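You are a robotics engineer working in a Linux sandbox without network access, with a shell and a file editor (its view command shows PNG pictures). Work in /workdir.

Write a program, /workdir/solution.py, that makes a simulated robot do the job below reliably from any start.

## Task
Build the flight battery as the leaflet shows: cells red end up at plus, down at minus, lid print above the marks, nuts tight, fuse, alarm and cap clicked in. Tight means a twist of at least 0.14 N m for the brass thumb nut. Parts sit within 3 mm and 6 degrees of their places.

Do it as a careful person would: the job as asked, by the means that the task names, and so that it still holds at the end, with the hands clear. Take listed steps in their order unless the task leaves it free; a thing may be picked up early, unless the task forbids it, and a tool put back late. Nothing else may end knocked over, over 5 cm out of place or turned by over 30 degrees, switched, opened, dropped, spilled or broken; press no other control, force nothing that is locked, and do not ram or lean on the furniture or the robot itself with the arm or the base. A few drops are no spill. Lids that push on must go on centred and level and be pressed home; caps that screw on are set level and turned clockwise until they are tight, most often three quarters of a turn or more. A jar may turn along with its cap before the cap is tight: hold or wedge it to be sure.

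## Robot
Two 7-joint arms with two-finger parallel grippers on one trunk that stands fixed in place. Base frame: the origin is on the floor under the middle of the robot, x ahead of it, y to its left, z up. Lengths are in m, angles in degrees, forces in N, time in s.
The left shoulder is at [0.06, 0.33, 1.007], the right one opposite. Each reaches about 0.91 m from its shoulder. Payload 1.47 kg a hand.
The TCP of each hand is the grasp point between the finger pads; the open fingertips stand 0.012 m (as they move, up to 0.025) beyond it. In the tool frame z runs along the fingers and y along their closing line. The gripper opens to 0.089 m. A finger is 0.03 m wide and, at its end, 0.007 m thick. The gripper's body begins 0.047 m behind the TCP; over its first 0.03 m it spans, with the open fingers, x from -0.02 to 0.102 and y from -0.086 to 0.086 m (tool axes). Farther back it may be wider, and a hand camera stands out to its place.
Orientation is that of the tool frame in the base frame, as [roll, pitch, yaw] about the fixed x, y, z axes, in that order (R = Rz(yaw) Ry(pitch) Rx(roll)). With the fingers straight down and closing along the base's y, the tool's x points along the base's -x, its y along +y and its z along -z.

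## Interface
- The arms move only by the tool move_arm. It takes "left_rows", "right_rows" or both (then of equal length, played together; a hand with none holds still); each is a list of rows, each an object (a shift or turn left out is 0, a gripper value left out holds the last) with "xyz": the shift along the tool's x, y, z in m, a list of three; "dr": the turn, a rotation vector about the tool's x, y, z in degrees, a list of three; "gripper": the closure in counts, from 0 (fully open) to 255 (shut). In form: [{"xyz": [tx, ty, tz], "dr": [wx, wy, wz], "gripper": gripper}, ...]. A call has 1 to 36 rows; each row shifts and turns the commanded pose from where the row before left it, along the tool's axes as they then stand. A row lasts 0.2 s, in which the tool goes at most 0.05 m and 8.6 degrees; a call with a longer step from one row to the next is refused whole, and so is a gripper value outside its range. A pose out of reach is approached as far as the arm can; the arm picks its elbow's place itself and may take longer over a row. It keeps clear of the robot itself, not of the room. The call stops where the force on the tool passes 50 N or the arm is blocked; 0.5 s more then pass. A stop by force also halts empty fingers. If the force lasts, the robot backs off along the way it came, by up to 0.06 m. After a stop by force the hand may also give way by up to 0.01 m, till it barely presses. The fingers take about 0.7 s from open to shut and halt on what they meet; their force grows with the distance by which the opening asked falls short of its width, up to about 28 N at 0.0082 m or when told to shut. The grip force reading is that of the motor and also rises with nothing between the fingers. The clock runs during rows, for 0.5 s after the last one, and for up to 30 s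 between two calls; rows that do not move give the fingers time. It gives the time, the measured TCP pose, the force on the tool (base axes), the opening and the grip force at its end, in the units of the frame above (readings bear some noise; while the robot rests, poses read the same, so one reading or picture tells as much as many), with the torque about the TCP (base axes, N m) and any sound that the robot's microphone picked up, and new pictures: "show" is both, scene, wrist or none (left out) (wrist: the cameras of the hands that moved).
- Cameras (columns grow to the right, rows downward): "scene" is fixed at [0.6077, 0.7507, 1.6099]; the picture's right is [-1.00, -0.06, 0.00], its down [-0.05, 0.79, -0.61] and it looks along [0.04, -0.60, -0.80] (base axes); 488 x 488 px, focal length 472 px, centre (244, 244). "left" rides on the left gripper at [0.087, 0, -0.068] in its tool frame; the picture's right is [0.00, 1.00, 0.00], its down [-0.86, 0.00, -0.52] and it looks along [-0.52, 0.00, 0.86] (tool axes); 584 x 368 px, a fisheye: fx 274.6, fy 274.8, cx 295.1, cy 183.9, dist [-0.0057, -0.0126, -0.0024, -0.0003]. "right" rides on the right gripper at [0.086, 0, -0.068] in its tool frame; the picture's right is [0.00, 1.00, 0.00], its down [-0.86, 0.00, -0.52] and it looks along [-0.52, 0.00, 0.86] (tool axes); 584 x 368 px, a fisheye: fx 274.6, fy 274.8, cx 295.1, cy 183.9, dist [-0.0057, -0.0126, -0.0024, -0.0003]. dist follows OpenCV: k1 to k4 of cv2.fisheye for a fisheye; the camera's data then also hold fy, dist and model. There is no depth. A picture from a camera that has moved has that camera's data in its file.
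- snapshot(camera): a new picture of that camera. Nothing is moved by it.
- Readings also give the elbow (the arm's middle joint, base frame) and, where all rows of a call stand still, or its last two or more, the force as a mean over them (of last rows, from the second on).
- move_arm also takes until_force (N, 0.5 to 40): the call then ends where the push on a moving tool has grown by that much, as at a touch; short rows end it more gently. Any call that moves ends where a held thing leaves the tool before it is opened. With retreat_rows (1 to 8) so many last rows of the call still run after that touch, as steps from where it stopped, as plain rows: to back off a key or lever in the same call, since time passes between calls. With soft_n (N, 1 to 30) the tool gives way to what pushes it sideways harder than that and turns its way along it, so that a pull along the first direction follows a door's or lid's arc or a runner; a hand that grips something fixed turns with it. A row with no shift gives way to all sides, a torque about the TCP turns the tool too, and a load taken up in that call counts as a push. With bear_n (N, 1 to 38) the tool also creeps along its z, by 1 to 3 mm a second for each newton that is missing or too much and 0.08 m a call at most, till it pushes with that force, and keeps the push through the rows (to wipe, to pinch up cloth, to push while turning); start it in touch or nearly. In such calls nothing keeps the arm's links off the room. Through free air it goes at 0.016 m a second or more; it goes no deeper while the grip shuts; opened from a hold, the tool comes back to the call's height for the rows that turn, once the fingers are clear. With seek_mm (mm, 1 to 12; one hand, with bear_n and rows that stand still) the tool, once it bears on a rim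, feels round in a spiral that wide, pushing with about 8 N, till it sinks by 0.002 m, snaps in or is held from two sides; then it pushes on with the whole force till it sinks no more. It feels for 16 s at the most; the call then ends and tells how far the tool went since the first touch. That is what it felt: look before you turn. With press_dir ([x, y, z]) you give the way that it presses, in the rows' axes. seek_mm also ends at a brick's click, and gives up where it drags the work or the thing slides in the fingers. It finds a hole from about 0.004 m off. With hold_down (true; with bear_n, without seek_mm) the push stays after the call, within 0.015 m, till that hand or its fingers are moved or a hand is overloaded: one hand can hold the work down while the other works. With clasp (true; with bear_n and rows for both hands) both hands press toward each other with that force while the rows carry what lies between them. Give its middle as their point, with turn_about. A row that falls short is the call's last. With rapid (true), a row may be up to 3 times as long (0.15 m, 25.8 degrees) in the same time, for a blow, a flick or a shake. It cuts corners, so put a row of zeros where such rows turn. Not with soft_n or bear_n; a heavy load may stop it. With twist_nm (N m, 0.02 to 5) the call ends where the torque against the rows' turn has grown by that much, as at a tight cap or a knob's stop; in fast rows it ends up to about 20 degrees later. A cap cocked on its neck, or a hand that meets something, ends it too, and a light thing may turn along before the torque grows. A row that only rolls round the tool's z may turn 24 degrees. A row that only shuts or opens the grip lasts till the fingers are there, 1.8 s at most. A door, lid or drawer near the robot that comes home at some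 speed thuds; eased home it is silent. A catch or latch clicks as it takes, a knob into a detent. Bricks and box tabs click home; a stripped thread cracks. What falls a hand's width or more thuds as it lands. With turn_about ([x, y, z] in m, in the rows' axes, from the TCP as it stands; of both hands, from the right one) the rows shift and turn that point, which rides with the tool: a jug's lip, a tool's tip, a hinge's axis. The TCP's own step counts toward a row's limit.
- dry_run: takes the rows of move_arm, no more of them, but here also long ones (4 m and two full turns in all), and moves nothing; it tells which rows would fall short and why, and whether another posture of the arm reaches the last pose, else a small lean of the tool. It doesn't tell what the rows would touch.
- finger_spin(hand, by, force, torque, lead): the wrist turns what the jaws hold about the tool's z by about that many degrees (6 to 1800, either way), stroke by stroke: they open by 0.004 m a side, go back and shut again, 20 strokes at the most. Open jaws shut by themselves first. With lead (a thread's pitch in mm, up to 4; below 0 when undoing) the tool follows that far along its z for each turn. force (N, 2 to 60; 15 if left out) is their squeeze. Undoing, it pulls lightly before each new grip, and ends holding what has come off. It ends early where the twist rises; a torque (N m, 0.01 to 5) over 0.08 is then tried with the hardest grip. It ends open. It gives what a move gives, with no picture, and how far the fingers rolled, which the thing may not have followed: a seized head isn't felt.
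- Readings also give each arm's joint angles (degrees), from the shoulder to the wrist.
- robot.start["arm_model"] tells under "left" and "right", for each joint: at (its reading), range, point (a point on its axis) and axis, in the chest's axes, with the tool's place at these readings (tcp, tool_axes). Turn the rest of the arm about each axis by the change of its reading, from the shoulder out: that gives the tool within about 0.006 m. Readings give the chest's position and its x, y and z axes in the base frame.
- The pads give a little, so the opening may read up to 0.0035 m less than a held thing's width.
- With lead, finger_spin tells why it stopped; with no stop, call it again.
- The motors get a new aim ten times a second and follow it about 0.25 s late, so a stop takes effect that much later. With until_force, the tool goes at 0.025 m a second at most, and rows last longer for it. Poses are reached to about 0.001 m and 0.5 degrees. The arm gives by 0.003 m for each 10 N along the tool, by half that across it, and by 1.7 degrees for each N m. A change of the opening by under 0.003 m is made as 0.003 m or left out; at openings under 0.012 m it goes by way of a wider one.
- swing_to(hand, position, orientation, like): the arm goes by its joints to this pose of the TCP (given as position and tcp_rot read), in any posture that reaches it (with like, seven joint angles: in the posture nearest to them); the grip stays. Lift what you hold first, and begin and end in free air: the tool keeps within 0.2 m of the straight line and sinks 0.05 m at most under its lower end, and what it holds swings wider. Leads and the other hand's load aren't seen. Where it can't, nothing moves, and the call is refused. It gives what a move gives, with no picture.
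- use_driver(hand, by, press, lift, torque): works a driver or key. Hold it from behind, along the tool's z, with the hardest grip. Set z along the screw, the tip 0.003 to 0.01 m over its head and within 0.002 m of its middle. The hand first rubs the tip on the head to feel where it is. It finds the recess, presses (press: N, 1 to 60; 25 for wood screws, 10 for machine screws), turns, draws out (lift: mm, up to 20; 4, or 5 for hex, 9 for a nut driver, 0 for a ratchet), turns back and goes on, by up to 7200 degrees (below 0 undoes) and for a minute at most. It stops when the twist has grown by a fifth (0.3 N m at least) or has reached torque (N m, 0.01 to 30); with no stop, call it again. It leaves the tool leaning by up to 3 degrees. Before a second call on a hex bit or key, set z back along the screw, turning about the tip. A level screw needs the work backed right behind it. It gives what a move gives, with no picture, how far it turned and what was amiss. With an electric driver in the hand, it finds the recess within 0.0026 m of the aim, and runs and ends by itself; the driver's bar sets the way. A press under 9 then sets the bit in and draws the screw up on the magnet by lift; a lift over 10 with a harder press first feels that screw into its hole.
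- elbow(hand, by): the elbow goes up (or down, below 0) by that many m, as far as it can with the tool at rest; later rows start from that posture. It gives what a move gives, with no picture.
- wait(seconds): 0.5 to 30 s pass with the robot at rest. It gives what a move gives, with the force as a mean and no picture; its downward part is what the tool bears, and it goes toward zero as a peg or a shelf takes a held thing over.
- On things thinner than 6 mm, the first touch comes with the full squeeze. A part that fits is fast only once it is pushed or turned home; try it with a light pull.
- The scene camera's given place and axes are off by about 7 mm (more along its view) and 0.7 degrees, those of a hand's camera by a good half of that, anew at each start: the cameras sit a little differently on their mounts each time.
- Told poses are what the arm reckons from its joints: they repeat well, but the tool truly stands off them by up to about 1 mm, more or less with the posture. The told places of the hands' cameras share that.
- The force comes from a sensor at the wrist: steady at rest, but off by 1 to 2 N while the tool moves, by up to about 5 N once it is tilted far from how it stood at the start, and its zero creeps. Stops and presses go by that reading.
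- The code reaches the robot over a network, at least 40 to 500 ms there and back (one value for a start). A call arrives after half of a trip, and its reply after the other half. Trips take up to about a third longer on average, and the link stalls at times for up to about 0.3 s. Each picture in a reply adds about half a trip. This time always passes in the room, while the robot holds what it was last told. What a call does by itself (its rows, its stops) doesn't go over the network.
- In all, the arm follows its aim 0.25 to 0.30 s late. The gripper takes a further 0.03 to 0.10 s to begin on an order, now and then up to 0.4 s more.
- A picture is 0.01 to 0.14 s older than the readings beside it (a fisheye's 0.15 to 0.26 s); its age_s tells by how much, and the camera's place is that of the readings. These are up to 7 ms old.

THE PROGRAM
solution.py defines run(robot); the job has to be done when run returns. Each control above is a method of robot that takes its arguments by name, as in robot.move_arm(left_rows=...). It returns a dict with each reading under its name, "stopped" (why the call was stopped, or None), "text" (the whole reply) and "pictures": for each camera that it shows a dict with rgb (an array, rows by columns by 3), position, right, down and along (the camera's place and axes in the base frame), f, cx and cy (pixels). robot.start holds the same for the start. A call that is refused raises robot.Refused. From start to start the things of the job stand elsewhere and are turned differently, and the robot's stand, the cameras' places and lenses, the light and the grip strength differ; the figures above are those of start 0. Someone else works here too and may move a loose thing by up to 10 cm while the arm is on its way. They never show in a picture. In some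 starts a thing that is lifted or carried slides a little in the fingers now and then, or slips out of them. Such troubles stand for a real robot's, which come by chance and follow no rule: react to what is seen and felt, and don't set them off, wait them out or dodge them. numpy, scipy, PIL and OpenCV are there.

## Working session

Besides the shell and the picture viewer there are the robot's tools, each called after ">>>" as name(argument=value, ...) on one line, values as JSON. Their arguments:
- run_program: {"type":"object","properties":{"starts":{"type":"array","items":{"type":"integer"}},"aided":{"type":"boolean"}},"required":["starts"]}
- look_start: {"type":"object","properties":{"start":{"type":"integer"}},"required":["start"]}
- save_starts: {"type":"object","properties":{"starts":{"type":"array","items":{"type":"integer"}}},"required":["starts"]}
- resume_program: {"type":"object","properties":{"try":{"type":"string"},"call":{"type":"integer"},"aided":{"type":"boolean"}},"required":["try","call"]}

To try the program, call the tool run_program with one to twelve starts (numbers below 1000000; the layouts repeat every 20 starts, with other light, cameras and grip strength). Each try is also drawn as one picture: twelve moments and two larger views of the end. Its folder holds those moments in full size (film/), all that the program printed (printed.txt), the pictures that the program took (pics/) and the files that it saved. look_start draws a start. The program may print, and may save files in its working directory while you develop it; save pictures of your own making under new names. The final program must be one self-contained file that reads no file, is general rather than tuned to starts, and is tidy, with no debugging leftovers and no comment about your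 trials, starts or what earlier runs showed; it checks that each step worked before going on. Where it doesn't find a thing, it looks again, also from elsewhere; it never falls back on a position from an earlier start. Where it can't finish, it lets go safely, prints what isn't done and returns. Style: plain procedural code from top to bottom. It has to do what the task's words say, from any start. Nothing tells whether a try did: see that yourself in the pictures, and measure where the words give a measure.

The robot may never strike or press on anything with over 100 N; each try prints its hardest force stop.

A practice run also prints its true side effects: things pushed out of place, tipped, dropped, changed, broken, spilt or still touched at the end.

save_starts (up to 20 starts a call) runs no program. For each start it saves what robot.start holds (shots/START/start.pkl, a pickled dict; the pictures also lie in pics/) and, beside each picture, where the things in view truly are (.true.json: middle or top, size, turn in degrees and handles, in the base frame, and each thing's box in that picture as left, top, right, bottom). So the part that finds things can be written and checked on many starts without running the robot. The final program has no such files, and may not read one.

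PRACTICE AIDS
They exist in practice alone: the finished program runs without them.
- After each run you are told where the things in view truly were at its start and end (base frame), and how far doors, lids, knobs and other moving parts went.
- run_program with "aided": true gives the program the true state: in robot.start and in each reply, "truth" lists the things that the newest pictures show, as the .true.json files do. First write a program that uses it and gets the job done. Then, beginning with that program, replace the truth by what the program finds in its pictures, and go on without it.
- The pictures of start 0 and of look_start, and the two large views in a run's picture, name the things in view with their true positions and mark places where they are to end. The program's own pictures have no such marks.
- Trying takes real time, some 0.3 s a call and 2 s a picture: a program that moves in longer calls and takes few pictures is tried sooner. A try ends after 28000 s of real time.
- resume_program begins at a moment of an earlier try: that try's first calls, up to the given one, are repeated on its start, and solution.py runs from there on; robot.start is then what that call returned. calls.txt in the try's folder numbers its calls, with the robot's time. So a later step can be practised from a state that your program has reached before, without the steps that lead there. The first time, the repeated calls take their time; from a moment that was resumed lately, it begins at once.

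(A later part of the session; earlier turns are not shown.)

```bash
cd /workdir/dev; cat src/c_vision.py
```

```text
# ---------------------------------------------------------------- pictures

# Against the table's grey: log red/green, log blue/green, their spreads, least and most brightness.
COLOURS = {
    "table": (0.0, 0.0, 0.04, 0.05, 0.76, 1.15), "wood": (0.21, -0.36, 0.04, 0.08, 0.65, 1.55),
    "orange": (0.5, -0.53, 0.09, 0.14, 0.4, 1.8), "red": (1.0, -0.1, 0.2, 0.12, 0.65, 1.7),
    "brass": (0.26, -0.88, 0.06, 0.17, 0.55, 1.3), "yellow": (0.26, -1.08, 0.05, 0.2, 1.15, 2.0),
    "lime": (0.02, -0.56, 0.05, 0.13, 0.6, 1.8), "green": (-0.6, -0.58, 0.15, 0.11, 0.5, 1.4),
    "blue": (-0.4, 0.35, 0.17, 0.11, 0.45, 1.5), "slate": (0.0, 0.02, 0.05, 0.06, 0.25, 0.68),
    "black": (0.0, -0.01, 0.06, 0.08, 0.0, 0.45), "steel": (0.0, 0.0, 0.06, 0.07, 1.12, 2.0),
    "white": (0.04, -0.06, 0.06, 0.07, 1.1, 2.2),
}
NAMES = list(COLOURS)
WORTH = 120  # edge points err alike, so a body counts for no more than this many in one picture
CROSS = cv2.getStructuringElement(cv2.MORPH_CROSS, (3, 3))


def project(view, points):
    """Pixels of points given in the camera's frame."""
    x, y, z = points[..., 0], points[..., 1], points[..., 2]
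    fx, fy, cx, cy, *dist = view["lens"]
    off = np.sqrt(x * x + y * y) + 1e-9
    angle = np.arctan2(off, z)
    square = angle * angle
    scale = angle / off * (1 + square * (dist[0] + square * (dist[1] + square * (dist[2] + square * dist[3]))))
    return np.stack([cx + fx * x * scale, cy + fy * y * scale], -1).astype(points.dtype)


def pixels_of(view, points):
    return project(view, carry(inverse(view["camera"]), points))


def in_picture(view, pixels, border=4):
    limit = np.array(view["rgb"].shape[1::-1]) - 1 - border
    return (((pixels > border) & (pixels < limit)).all(-1)
            & (np.linalg.norm(pixels - view["lens"][2:4], axis=-1) < view["lens"][0] - border))


def sample(image, pixels, how=cv2.INTER_LINEAR):
    return cv2.remap(image, np.asarray(pixels, np.float32), None, how)


@lru_cache(maxsize=None)
def coarse_rays(lens, size):
    """The rays of a picture at half its size, in the camera's frame."""
    rows, columns = np.mgrid[0.5:size[0]:2, 0.5:size[1]:2]
    x, y = (columns - lens[2]) / lens[0], (rows - lens[3]) / lens[1]
    angle = off = np.hypot(x, y) + 1e-9
    for _ in range(8):
        angle = off / np.polyval([*lens[:3:-1], 1], angle ** 2)
    return np.dstack([x / off * np.sin(angle), y / off * np.sin(angle), np.cos(angle)]).astype(np.float32)


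def hand_thing(hand):
    return {"kind": "hand", "shape": hand_shape(round(readings[hand + "_gripper_width"] / MM)), "pose": tool(hand)}


def tool(hand):
    rotation = Rotation.from_euler("xyz", readings[hand + "_tcp_rot"], degrees=True).as_matrix()
    return frame(readings[hand + "_position"], rotation)


def view_from(hand, picture):
    axes = Rotation.from_matrix(np.transpose([picture["right"], picture["down"], picture["along"]])).as_matrix()
    own = hand_thing(hand)
    own["shape"] = {**own["shape"], "blocks": own["shape"]["blocks"][:-4]}
    return {"rgb": np.asarray(picture["rgb"]), "hands": [own, hand_thing(OTHER[hand])], "hand": hand,
            "width": readings[hand + "_gripper_width"],
            "lens": tuple(map(float, (picture["f"], picture["fy"], picture["cx"], picture["cy"], *picture["dist"]))),
            "camera": frame(picture["position"], axes) @ mounts.get(hand, np.eye(4))}


def table_grey(view):
    """The colour of the bare table, from the plain pixels whose rays end on it."""
    rays = coarse_rays(view["lens"], view["rgb"].shape[:2]) @ view["camera"][:3, :3].T
    spots = view["camera"][:3, 3] + rays * (TABLE - view["camera"][2, 3]) / np.minimum(rays[..., 2:], -1e-3)
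    rgb = view["rgb"][::2, ::2].astype(np.float32)
    plain = (np.abs(spots[..., :2] - (0.7, 0)) < (0.2, 0.6)).all(-1) & (np.ptp(rgb, axis=2) < 0.25 * rgb.max(2))
    plain &= rgb[..., 1] > 0.6 * np.percentile(rgb[..., 1], 70)
    if plain.mean() > 0.08:
        whites[view["hand"]] = np.median(rgb[plain], axis=0)
    return whites.get(view["hand"], np.full(3, 110, np.float32))


def likeness(view):
    """For each colour, how like it each pixel is, from 0 to 255."""
    if "likeness" not in view:
        rgb = cv2.GaussianBlur(view["rgb"].astype(np.float32), (0, 0), 0.6) / table_grey(view)
        red, green, blue = np.log(np.moveaxis(rgb, 2, 0) + 0.1)
        light = np.log(rgb.max(2) + 0.01)
        layers = []
        for warm, cool, warm_spread, cool_spread, least, most in COLOURS.values():
            beyond = np.clip(light, float(np.log(least + 0.01)), float(np.log(most))) - light
            square = ((red - green - warm) / warm_spread) ** 2 + ((blue - green - cool) / cool_spread) ** 2
            layers.append((255 / (1 + (square + (beyond / 0.06) ** 2) / 8) ** 4).astype(np.uint8))
        view["likeness"] = np.array(layers)
    return view["likeness"]


def paint(view, thing):
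    """Adds a thing to what a picture is expected to show."""
    eye, shape = inverse(thing["pose"]) @ view["camera"], thing["shape"]
    points = carry(inverse(eye), shape["edges"][0])
    pixels = project(view, points[points[:, 2] > 0]) / 2
    if len(pixels):
        (left, top), (right, bottom) = np.maximum([pixels.min(0) - 2, pixels.max(0) + 3], 0).astype(int)
        rays, label, depth = (image[top:bottom, left:right] for image in (
            coarse_rays(view["lens"], view["rgb"].shape[:2]), view["label"], view["depth"]))
        far, found = (a.reshape(depth.shape) for a in
                      cast(shape["blocks"], eye[:3, 3], rays.reshape(-1, 3) @ eye[:3, :3].T))
        nearer = far < depth
        depth[nearer] = (far + 0.02 * (found == 0) * (thing["kind"] in BOARDS))[nearer]
        label[nearer] = np.array([NAMES.index(b["colour"]) if b["colour"] != "hole" else 0
                                  for b in shape["blocks"]])[found[nearer]]


def expect(views, known):
    """Sets what the pictures should show with only the known things there."""
    for view in views:
        inside = in_picture(view, project(view, coarse_rays(view["lens"], view["rgb"].shape[:2])))
        view["label"], view["depth"] = np.zeros(inside.shape, np.uint8), np.float32(2) * inside
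        for thing in known + view["hands"]:
            paint(view, thing)


def evidence(view, colours):
    """How much better each colour explains the pixels than the known things do, and those things' distances."""
    like = likeness(view)
    label, depth = (cv2.resize(view[name], like.shape[:0:-1], interpolation=cv2.INTER_NEAREST)
                    for name in ("label", "depth"))
    known = np.maximum(np.take_along_axis(like, label[None], 0)[0], like[0]).astype(np.float32)
    gains = []
    for colour in colours:
        own, rival = like[NAMES.index(colour)], known if colour == "wood" else np.maximum(known, like[1]) + 3
        gain = (own - rival) / (own + rival + 5)
        # Blur takes about a pixel off each coloured patch.
        gains.append(gain if colour in ("slate", "black", "wood") else cv2.dilate(gain, CROSS))
    return gains, depth


# ---------------------------------------------------------------- finding parts by their colours

def blocked(eye, points, others, slack=MM):
    """Which points the other things hide from the eye."""
    rays, far = unit(points - eye), np.linalg.norm(points - eye, axis=1)
    hidden = np.zeros(len(points), bool)
    for other in others:
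        offset, back = middle_of(other) - eye, inverse(other["pose"])
        near = np.linalg.norm(offset - rays * np.clip(rays @ offset, 0, far)[:, None], axis=1)
        near = near < other["shape"]["radius"]
        if near.any():
            depth = cast(other["shape"]["blocks"], carry(back, eye), rays[near] @ back[:3, :3].T)[0]
            hidden[near] |= depth < far[near] - slack
    return hidden


def likely_spots(kind, views, count, near, within):
    """The places over the table where a kind's colour shows unexplained in most pictures."""
    shape = shape_of(kind)
    colour = KEY_COLOURS.get(kind, shape["blocks"][0]["colour"])
    step = 4 * MM
    plan = np.moveaxis(np.mgrid[0.46:0.925:step, -0.66:0.66:step], 0, -1).astype(np.float32)
    heights = {"cell": (13, 40), "panel": (6, 52)}.get(kind, (20,) if stands_level(kind) else (5, 10, 15))
    shelves = (28, 62, 84, 102, 116) if pack_parts() else ()  # heights at which a part may lie on the pack
    points = np.stack([np.dstack([plan, np.full(plan.shape[:2], TABLE + h * MM, np.float32)]) for h in heights + shelves])
    allowed = np.linalg.norm(points[..., :2] - near[:2], axis=-1) < within
    allowed[len(heights):] &= over_pack(points[len(heights):])
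    total, seen = np.zeros((2,) + points.shape[:-1], np.float32)
    for view in views:
        (gain,), depth = evidence(view, [colour])
        for layer, spots in enumerate(carry(inverse(view["camera"]).astype(np.float32), points)):
            pixels = project(view, spots)
            visible = sample(depth, pixels, cv2.INTER_NEAREST) > np.linalg.norm(spots, axis=-1)
            total[layer] += sample(gain, pixels) * visible
            seen[layer] += visible
    blur = np.clip(0.3 * shape["radius"] / step, 1, 14) if kind != "cell" else 1.5
    strength = np.maximum(total / (seen + 0.5), 0)
    strength = ndimage.gaussian_filter(strength, (0, blur, blur)) * allowed
    peaks = np.argwhere((strength == ndimage.maximum_filter(strength, (3, 5, 5))) & (strength > 0.1 * strength.max()))
    return [points[tuple(peak)] for peak in sorted(peaks, key=lambda peak: -strength[tuple(peak)])[:count]]


def views_of(views, spot, radius):
    """The nearest few pictures that show a place."""
    usable = [view for view in views if in_picture(view, pixels_of(view, spot), -radius / 2 / MM)]
    return sorted(usable, key=lambda view: np.linalg.norm(view["camera"][:3, 3] - spot))[:4]


def scorer(shape, usable, spot):
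    """A function that gives, for poses near the spot, the picture area explained and the area shown."""
    colours, starts = np.unique(shape["colours"], return_index=True)
    layers = [evidence(view, colours) for view in usable]

    def score(poses):
        explained, shown = np.zeros((2, len(poses)))
        for view, (gains, depth) in zip(usable, layers):
            seen = (inverse(view["camera"]) @ poses).astype(np.float32)
            points = shape["points"] @ seen[:, :3, :3].transpose(0, 2, 1) + seen[:, None, :3, 3]
            middles = seen[:, :3, :3] @ shape["middle"] + seen[:, :3, 3]
            sights = (-np.einsum("nij,ni->nj", seen[:, :3, :3], middles) @ SIGHTS.T).argmax(1)
            pixels, far = project(view, points), np.sqrt(np.einsum("...i,...i", points, points))
            areas = shape["areas"][sights] * (sample(depth, pixels, cv2.INTER_NEAREST) > far - 2 * MM)
            areas *= (float(np.linalg.norm(view["camera"][:3, 3] - spot)) / far) ** 2
            for gain, first, last in zip(gains, starts, [*starts[1:], None]):
                explained += (sample(gain, pixels[:, first:last]) * areas[:, first:last]).sum(1)
            shown += areas.sum(1)
        return explained / max(len(usable), 1), shown / max(len(usable), 1)
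    return score


def height_of(shape, poses):
    """How far each pose holds a body above the table and the boards; below 0 where it sinks in."""
    points = shape["corners"] @ poses[..., :3, :3].swapaxes(-1, -2) + poses[..., None, :3, 3]
    heights = points[..., 2] - TABLE
    for board in things:
        if board["kind"] in BOARDS and board["shape"] is not shape:
            plate = distance_to(board["shape"]["blocks"][0], carry(inverse(board["pose"]), points))
            heights = np.minimum(heights, plate)
    return heights.min(-1)


def climb(shape, merit, poses, steps, free=(1, 1, 1, 1, 1, 1)):
    """Improves each pose by trial steps along and about its axes; gives the poses best first."""
    levers = np.sqrt((shape["half"] ** 2).sum() - shape["half"] ** 2)
    moves = np.diag(np.r_[1, 1, 1, 1.3 / levers])[np.array(free, bool)]
    pivot, rows = frame(shape["middle"]), np.arange(len(poses))
    merits = merit(poses)
    for step in steps:
        trials = poses[:, None] @ (pivot @ twisted(np.r_[moves, -moves] * step) @ inverse(pivot))
        found = merit(trials.reshape(-1, 4, 4)).reshape(len(poses), -1)
        ahead, behind = np.hsplit(found, 2)
        bend = np.maximum(2 * merits[:, None] - ahead - behind, 1e-6)
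        joint = poses @ pivot @ twisted(np.clip((ahead - behind) / 2 / bend, -1, 1) @ moves * step) @ inverse(pivot)
        trials = np.concatenate([trials, joint[:, None], poses[:, None]], 1)
        found = np.c_[found, merit(joint), merits]
        poses, merits = trials[rows, found.argmax(1)], found.max(1)
    return poses[np.argsort(-merits)]


def ways_up(kind):
    """Directions in a part's frame that may point up as it lies."""
    if stands_level(kind):
        return [Z]
    if kind in ("cell", "nut"):
        return [turn(Y, angle) @ Z for angle in range(0, 181, 30)]
    ups = [up for up in product((-1, 0, 1), repeat=3) if any(up) and (up[1], up[0]) >= (0, 0)]
    if kind in ("lid", "grid", "panel"):
        return [np.array(up, float) for up in (*ups, (0, -1, 0)) if np.abs(up).sum() == 1 and not up[0]]
    return unit(np.array(ups, float))


def sameness(kind, one, other):
    """How far apart two poses of a part are, in m, where turns that leave it as it looks don't count."""
    shape = shape_of(kind)
    axes = [Z] if kind in ("cell", "nut") else [X, Y] if kind == "panel" else [X, Z]
    cosines = [(one[:3, :3] @ axis) @ (other[:3, :3] @ axis) for axis in axes]
    cosines = [c if axis is Z or stands_level(kind) or kind == "lid" else abs(c) for c, axis in zip(cosines, axes)]
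    apart = np.linalg.norm(carry(one, shape["middle"]) - carry(other, shape["middle"]))
    return apart + np.arccos(np.clip(min(cosines), -1, 1)) * shape["radius"]


def distinct(kind, poses, count):
    kept = []
    for pose in poses:
        if len(kept) < count and all(sameness(kind, pose, other) > 5 * MM for other in kept):
            kept.append(pose)
    return np.array(kept)


def flipped(shape, pose, axis, degrees):
    return pose @ frame(shape["middle"], turn(axis, degrees)) @ frame(-shape["middle"])


def settled(shape, pose):
    """The pose turned onto its nearest face and let down onto what is under it."""
    down = np.eye(3)[np.abs(pose[2, :3]).argmax()]
    middle = frame(carry(pose, shape["middle"]))
    pose = middle @ frame(rotation=turn_onto(pose[:3, :3] @ down * np.sign(pose[2, :3] @ down), Z)) @ inverse(middle) @ pose
    return shifted(pose, -height_of(shape, shifted(pose, 0.01 * Z)) * Z + 0.01 * Z)


def thing_near(kind, views, spot, guesses=()):
    """The resting thing near the spot that explains the pictures' colours and edges best."""
    shape = shape_of(kind)
    views = views_of(views, spot, shape["radius"])
    score = scorer(shape, views, spot)
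    planar, long = stands_level(kind), shape["radius"] > 0.06
    free = (1, 1, 0, 0, 0, 1) if planar else (1, 1, 1, 1, 1, kind not in ("cell", "nut"))

    def merit(poses):
        height = 0 if planar else height_of(shape, poses) / MM
        return score(poses)[0] - 0.03 * np.maximum(-height - 1, 0) - 0.025 * np.clip(height - 1.5, 0, 8)

    seeds = []
    for up in ways_up(kind):
        poses = np.array([frame(spot, turn(Z, yaw) @ turn_onto(up, Z)) for yaw in range(0, 360, 12)])
        poses = poses @ frame(-shape["middle"])
        sink = carry(poses[0], shape["edges"][0])[:, 2].min() - TABLE - (0 if planar else 4 * MM)
        poses[:, 2, 3] -= min(sink, 0) if over_pack(spot) else sink
        merits = merit(poses)
        peaks = np.flatnonzero((merits >= np.roll(merits, 1)) & (merits >= np.roll(merits, -1)))
        seeds += list(poses[peaks[np.argsort(-merits[peaks])[:4 if planar else 2]]])
    step = np.clip(0.15 * shape["radius"], 2.5 * MM, 12 * MM)
    poses = distinct(kind, climb(shape, merit, np.array(seeds), step * np.array([1, 1, 0.7]), free), 7)
    poses = climb(shape, merit, poses, np.geomspace(0.7 * step, 1.2 * MM, 6), free)
    if long:
        variants = [poses[0] @ frame(X * shift * MM) for shift in (-50, -25, 25, 50)]
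    else:
        variants = [flipped(shape, poses[0], *way) for way in ((Z, 180), (X, 180), (Y, 90), (Y, -90))]
    poses = climb(shape, merit, np.r_[poses, variants], np.array([3, 2, 1.5, 1, 0.7, 0.5]) * MM, free)
    poses = distinct(kind, poses, 3 if planar else 6)
    doubt = spread((8, 8, 0.3), (0.2, 0.2, 4)) if planar else spread(3, 8)
    reaches = (12, 9, 6, 4, 3, 2) if long else (4, 3, 2, 1.5)

    def sharpened(pose):
        thing = new_thing(kind, pose)
        (good, count), = measure([[thing]], views, [doubt], reaches=reaches)
        (explained,), (shown,) = score(thing["pose"][None])
        upright = thing["pose"][2, 2] > 0.96
        return {**thing, "match": explained / (shown + 0.05), "fit": good / (count + 10), "edges": count,
                "merit": merit(thing["pose"][None])[0] + 0.1 * upright}

    merits = merit(poses)
    guesses = [*guesses, settled(shape, poses[0])] if long and not planar else guesses
    found = [sharpened(pose) for pose in [*poses[merits >= merits[0] - 0.25], *guesses]]
    if kind in (*BOARDS, "lid"):
        found += [sharpened(flipped(shape, thing["pose"], Z, 180)) for thing in found[:2]]
    most = max(thing["edges"] for thing in found) + 10
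    for thing in found:
        thing["merit"] += (2 * thing["fit"] - 0.8) * thing["edges"] / most
    return max(found, key=lambda thing: thing["merit"])


def search(kind, views, near, within, tries=3):
    """The best unexplained thing of a kind that the pictures show within a distance of a place, or None."""
    found = []
    for spot in likely_spots(kind, views, tries, near, within):
        thing = thing_near(kind, views, spot)
        if thing["match"] > 0.55 and thing["fit"] > 0.7:
            return thing
        if thing["match"] > 0.2 and thing["fit"] > 0.25:
            found.append(thing)
    return max(found, key=lambda thing: thing["merit"], default=None)


# ---------------------------------------------------------------- measuring by edges

def edge_lines(view, camera, points, tangents):
    """For edge points in the base frame: their pixels, the picture's directions across them, and how many
    pixels they go that way as they move along each axis."""
    back = inverse(camera)
    pixels = project(view, carry(back, points))
    slopes = np.stack([project(view, carry(back, points + 1e-5 * axis)) - pixels for axis in (X, Y, Z)], -1) / 1e-5
    across = unit(np.einsum("nij,nj->ni", slopes, tangents))[:, ::-1] * (-1, 1)
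    return pixels, across, np.einsum("ni,nij->nj", across, slopes)


def rises(view, pixels, across, steps):
    """How the colour changes at steps across each edge point."""
    line = pixels[:, None] + across[:, None] * np.r_[steps[0] - 0.5, steps, steps[-1] + 0.5][:, None]
    corner = np.clip(line.min((0, 1)) - 5, 0, np.array(view["rgb"].shape[1::-1]) - 8).astype(int)
    right, bottom = np.maximum(line.max((0, 1)) + 6, corner + 8).astype(int)
    image = cv2.GaussianBlur(view["rgb"][corner[1]:bottom, corner[0]:right].astype(np.float32), (0, 0), 0.6)
    along = across[:, None, ::-1] * (1, -1)
    profile = sum(sample(image, line - corner + side * along, cv2.INTER_CUBIC) for side in (-0.7, 0.7)) / 2
    return profile[:, 2:] - profile[:, :-2]


def likely_offsets(view, thing, eye, points, lines, reach, ways):
    """The edge points' offsets under the one shift of a thing that puts its colours on the right sides of them.
    The ways are the three directions of that shift, each as long as it is free."""
    pixels, across, slopes = lines
    steps, back, blocks = np.arange(-reach - 4, reach + 4.1, 0.5), inverse(thing["pose"]), thing["shape"]["blocks"]
    names = np.array([-1 if block["colour"] in ("hole", "steel") else NAMES.index(block["colour"]) for block in blocks] + [-1])
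    sides = [names[cast(blocks, carry(back, eye), unit(points + side * unit(slopes) - eye) @ back[:3, :3].T)[1]]
             for side in (-0.6 * MM, 0.6 * MM)]
    votes = 0.06 * np.sqrt(np.minimum(np.linalg.norm(rises(view, pixels, across, steps), axis=2), 60))
    for sign, colours in zip((-1, 1), sides):
        for colour in set(colours[(sides[0] != sides[1]) & (colours >= 0)]):
            rows = (colours == colour) & (sides[0] != sides[1])
            like = sample(likeness(view)[colour], pixels[rows, None] + across[rows, None] * steps[:, None])
            like = np.minimum(like / 80, 1)
            votes[rows] += sign * ndimage.correlate1d(like, np.sign(np.arange(-8, 9)) / 8, mode="nearest")
    shifts = np.mgrid[-7:8, -7:8, -7:8].reshape(3, -1) / 7
    shifts = shifts[:, np.linalg.norm(shifts, axis=0) <= 1]
    offsets = np.clip(slopes @ ways @ shifts * reach / np.median(np.linalg.norm(slopes, axis=1)), -reach - 4, reach + 4)
    met = np.take_along_axis(votes, np.round(2 * (offsets - steps[0])).astype(int), 1).mean(0)
    return offsets[:, (met - 0.04 * (shifts ** 2).sum(0)).argmax()]


def edge_offsets(view, lines, reach, likely=0, outward=None):
    """How many pixels across each edge point the picture's edge lies, and the weight of that. With outward,
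    only steps from dark to light that way count."""
    pixels, across, slopes = lines
    pixels, steps = pixels + across * np.reshape(likely, (-1, 1)), np.arange(-reach - 0.5, reach + 0.6, 0.5)
    rise = rises(view, pixels, across, steps)
    if outward is None:
        rise = np.linalg.norm(rise, axis=2)
    else:
        rise = np.maximum(rise.sum(2) * np.sign((slopes * outward).sum(1))[:, None], 0)
    before, at, after, steps = rise[:, :-2], rise[:, 1:-1], rise[:, 2:], steps[1:-1]
    merit = np.sqrt(at) * (at >= before) * (at >= after) * np.exp(-(steps / reach) ** 2)
    peak = np.arange(len(pixels)), merit.argmax(1)
    offsets = steps[peak[1]] + ((before - after) / 4 / np.minimum(before - 2 * at + after, -1e-6))[peak]
    weights = np.clip((at[peak] - 3) / 15, 0, 1) * (merit[peak] > 0) * in_picture(view, pixels, reach + 3)
    return likely + offsets, weights / (1 + (4 * offsets / reach) ** 2) * (2 / reach) ** 2


def twist_terms(pose, points, slopes):
    """The slopes with a twist of the pose that carries the points."""
    local = slopes @ pose[:3, :3]
    return np.c_[local, np.cross(carry(inverse(pose), points), local)]


def visible_edges(thing, eye, others):
    points, tangents = outline_samples(thing["shape"], carry(inverse(thing["pose"]), eye))
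    points, tangents = carry(thing["pose"], points), tangents @ thing["pose"][:3, :3].T
    keep = ~blocked(eye, points, [thing]) & (np.abs((unit(points - eye) * tangents).sum(1)) < 0.95)
    points, tangents = points[keep], tangents[keep]
    aside = unit(np.cross(tangents, points - eye)) * 0.8 * MM
    keep = ~blocked(eye, np.r_[points + aside, points - aside], others, 3 * MM).reshape(2, -1).any(0)
    return points[keep], tangents[keep]


def measure(groups, views, doubts, view_doubts=None, reaches=(4, 3, 2, 2, 1.5), axes=None):
    """Fits rigid groups of things to the pictures' edges, each camera being free to shift a little. A doubt is a
    group's spread along and about the given axes, else the base's. The first thing of a group counts most;
    for each of those it gives how many edge points fit, and of how many."""
    origins = [frame(middle_of(group[0]), rotation) for group, rotation in zip(groups, axes or [np.eye(3)] * len(groups))]
    members = [(i, thing, inverse(origins[i]) @ thing["pose"]) for i, group in enumerate(groups) for thing in group]
    origins += [view["camera"] for view in views]
    stiffness = np.concatenate([*doubts, *(view_doubts or [spread(0.4, 0.1)] * len(views))]) ** -2.0
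    twists = np.zeros((len(origins), 6))
    for reach in reaches:
        poses = origins @ twisted(twists)
        matrix, pull = np.diag(stiffness), -stiffness * twists.ravel()
        fits = np.zeros((len(groups), 2))
        for (i, thing, _), (j, view) in product(members, enumerate(views, len(groups))):
            first, eye = thing is groups[i][0], poses[j][:3, 3]
            if reach > 4 and not first:
                continue
            points, tangents = visible_edges(thing, eye, all_but(thing) + view["hands"])
            inside = in_picture(view, project(view, carry(inverse(poses[j]), points)), 6)
            points, tangents = points[inside], tangents[inside]
            if len(points):
                lines = edge_lines(view, poses[j], points, tangents)
                ways = origins[i][:3, :3] * doubts[i][:3] / doubts[i][:3].max()
                likely = likely_offsets(view, thing, eye, points, lines, reach, ways) if reach > 4 else 0
                offsets, weights = edge_offsets(view, lines, min(reach, 4), likely)
                fits[i] += np.multiply(first, (((weights > 0.05) & (np.abs(offsets) < 0.8)).sum(), len(points)))
                weights = weights * WORTH / (WORTH + len(points)) * (1 if first else 0.3)
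                terms = np.c_[twist_terms(poses[i], points, lines[2]), -twist_terms(poses[j], points, lines[2])]
                columns = np.r_[6 * i:6 * i + 6, 6 * j:6 * j + 6]
                matrix[np.ix_(columns, columns)] += terms.T @ (terms * weights[:, None])
                pull[columns] += terms.T @ (weights * offsets)
        twists += np.linalg.solve(matrix, pull).reshape(-1, 6)
        for i, thing, offset in members:
            thing["pose"] = origins[i] @ twisted(twists[i]) @ offset
    for view, twist in zip(views, twists[len(groups):]):
        view["refined"] = view["camera"] @ twisted(twist)
    return fits


def calibrate(hand, views):
    """Finds how a camera sits on its mount from the outline of its own fingers at several openings."""
    stiffness, twist = spread(3.5, 0.25) ** -2.0, np.zeros(6)
    for reach in (28, 20, 14, 10, 6, 4, 3, 2, 2, 1.5, 1.5):
        matrix, pull, fits = np.diag(stiffness), -stiffness * twist, []
        for view in views:
            blocks, pose, camera = finger_blocks(view["width"]), view["hands"][0]["pose"], view["camera"] @ twisted(twist)
            points, tangents = edge_samples(blocks, MM)
            eye = carry(inverse(pose), camera[:3, 3])
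            aside = unit(np.cross(tangents, points - eye)) * 0.5 * MM
            one, other = (cast(blocks, eye, unit(points + side * aside - eye))[1] >= 0 for side in (-1, 1))
            keep = (one != other) & (points[:, 2] > tip_at(view["width"]) - 24 * MM)
            outward = (aside * np.where(one, 1, -1)[:, None])[keep] @ pose[:3, :3].T
            points, tangents = carry(pose, points[keep]), tangents[keep] @ pose[:3, :3].T
            lines = edge_lines(view, camera, points, tangents)
            offsets, weights = edge_offsets(view, lines, reach, outward=outward)
            terms = -twist_terms(camera, points, lines[2])
            matrix += terms.T @ (terms * weights[:, None])
            pull += terms.T @ (weights * offsets)
            fits += list((weights > 0.05) & (np.abs(offsets) < 0.8))
        twist += np.linalg.solve(matrix, pull)
    if np.mean(fits) > 0.6:
        mounts[hand] = twisted(twist)
    return hand in mounts
```

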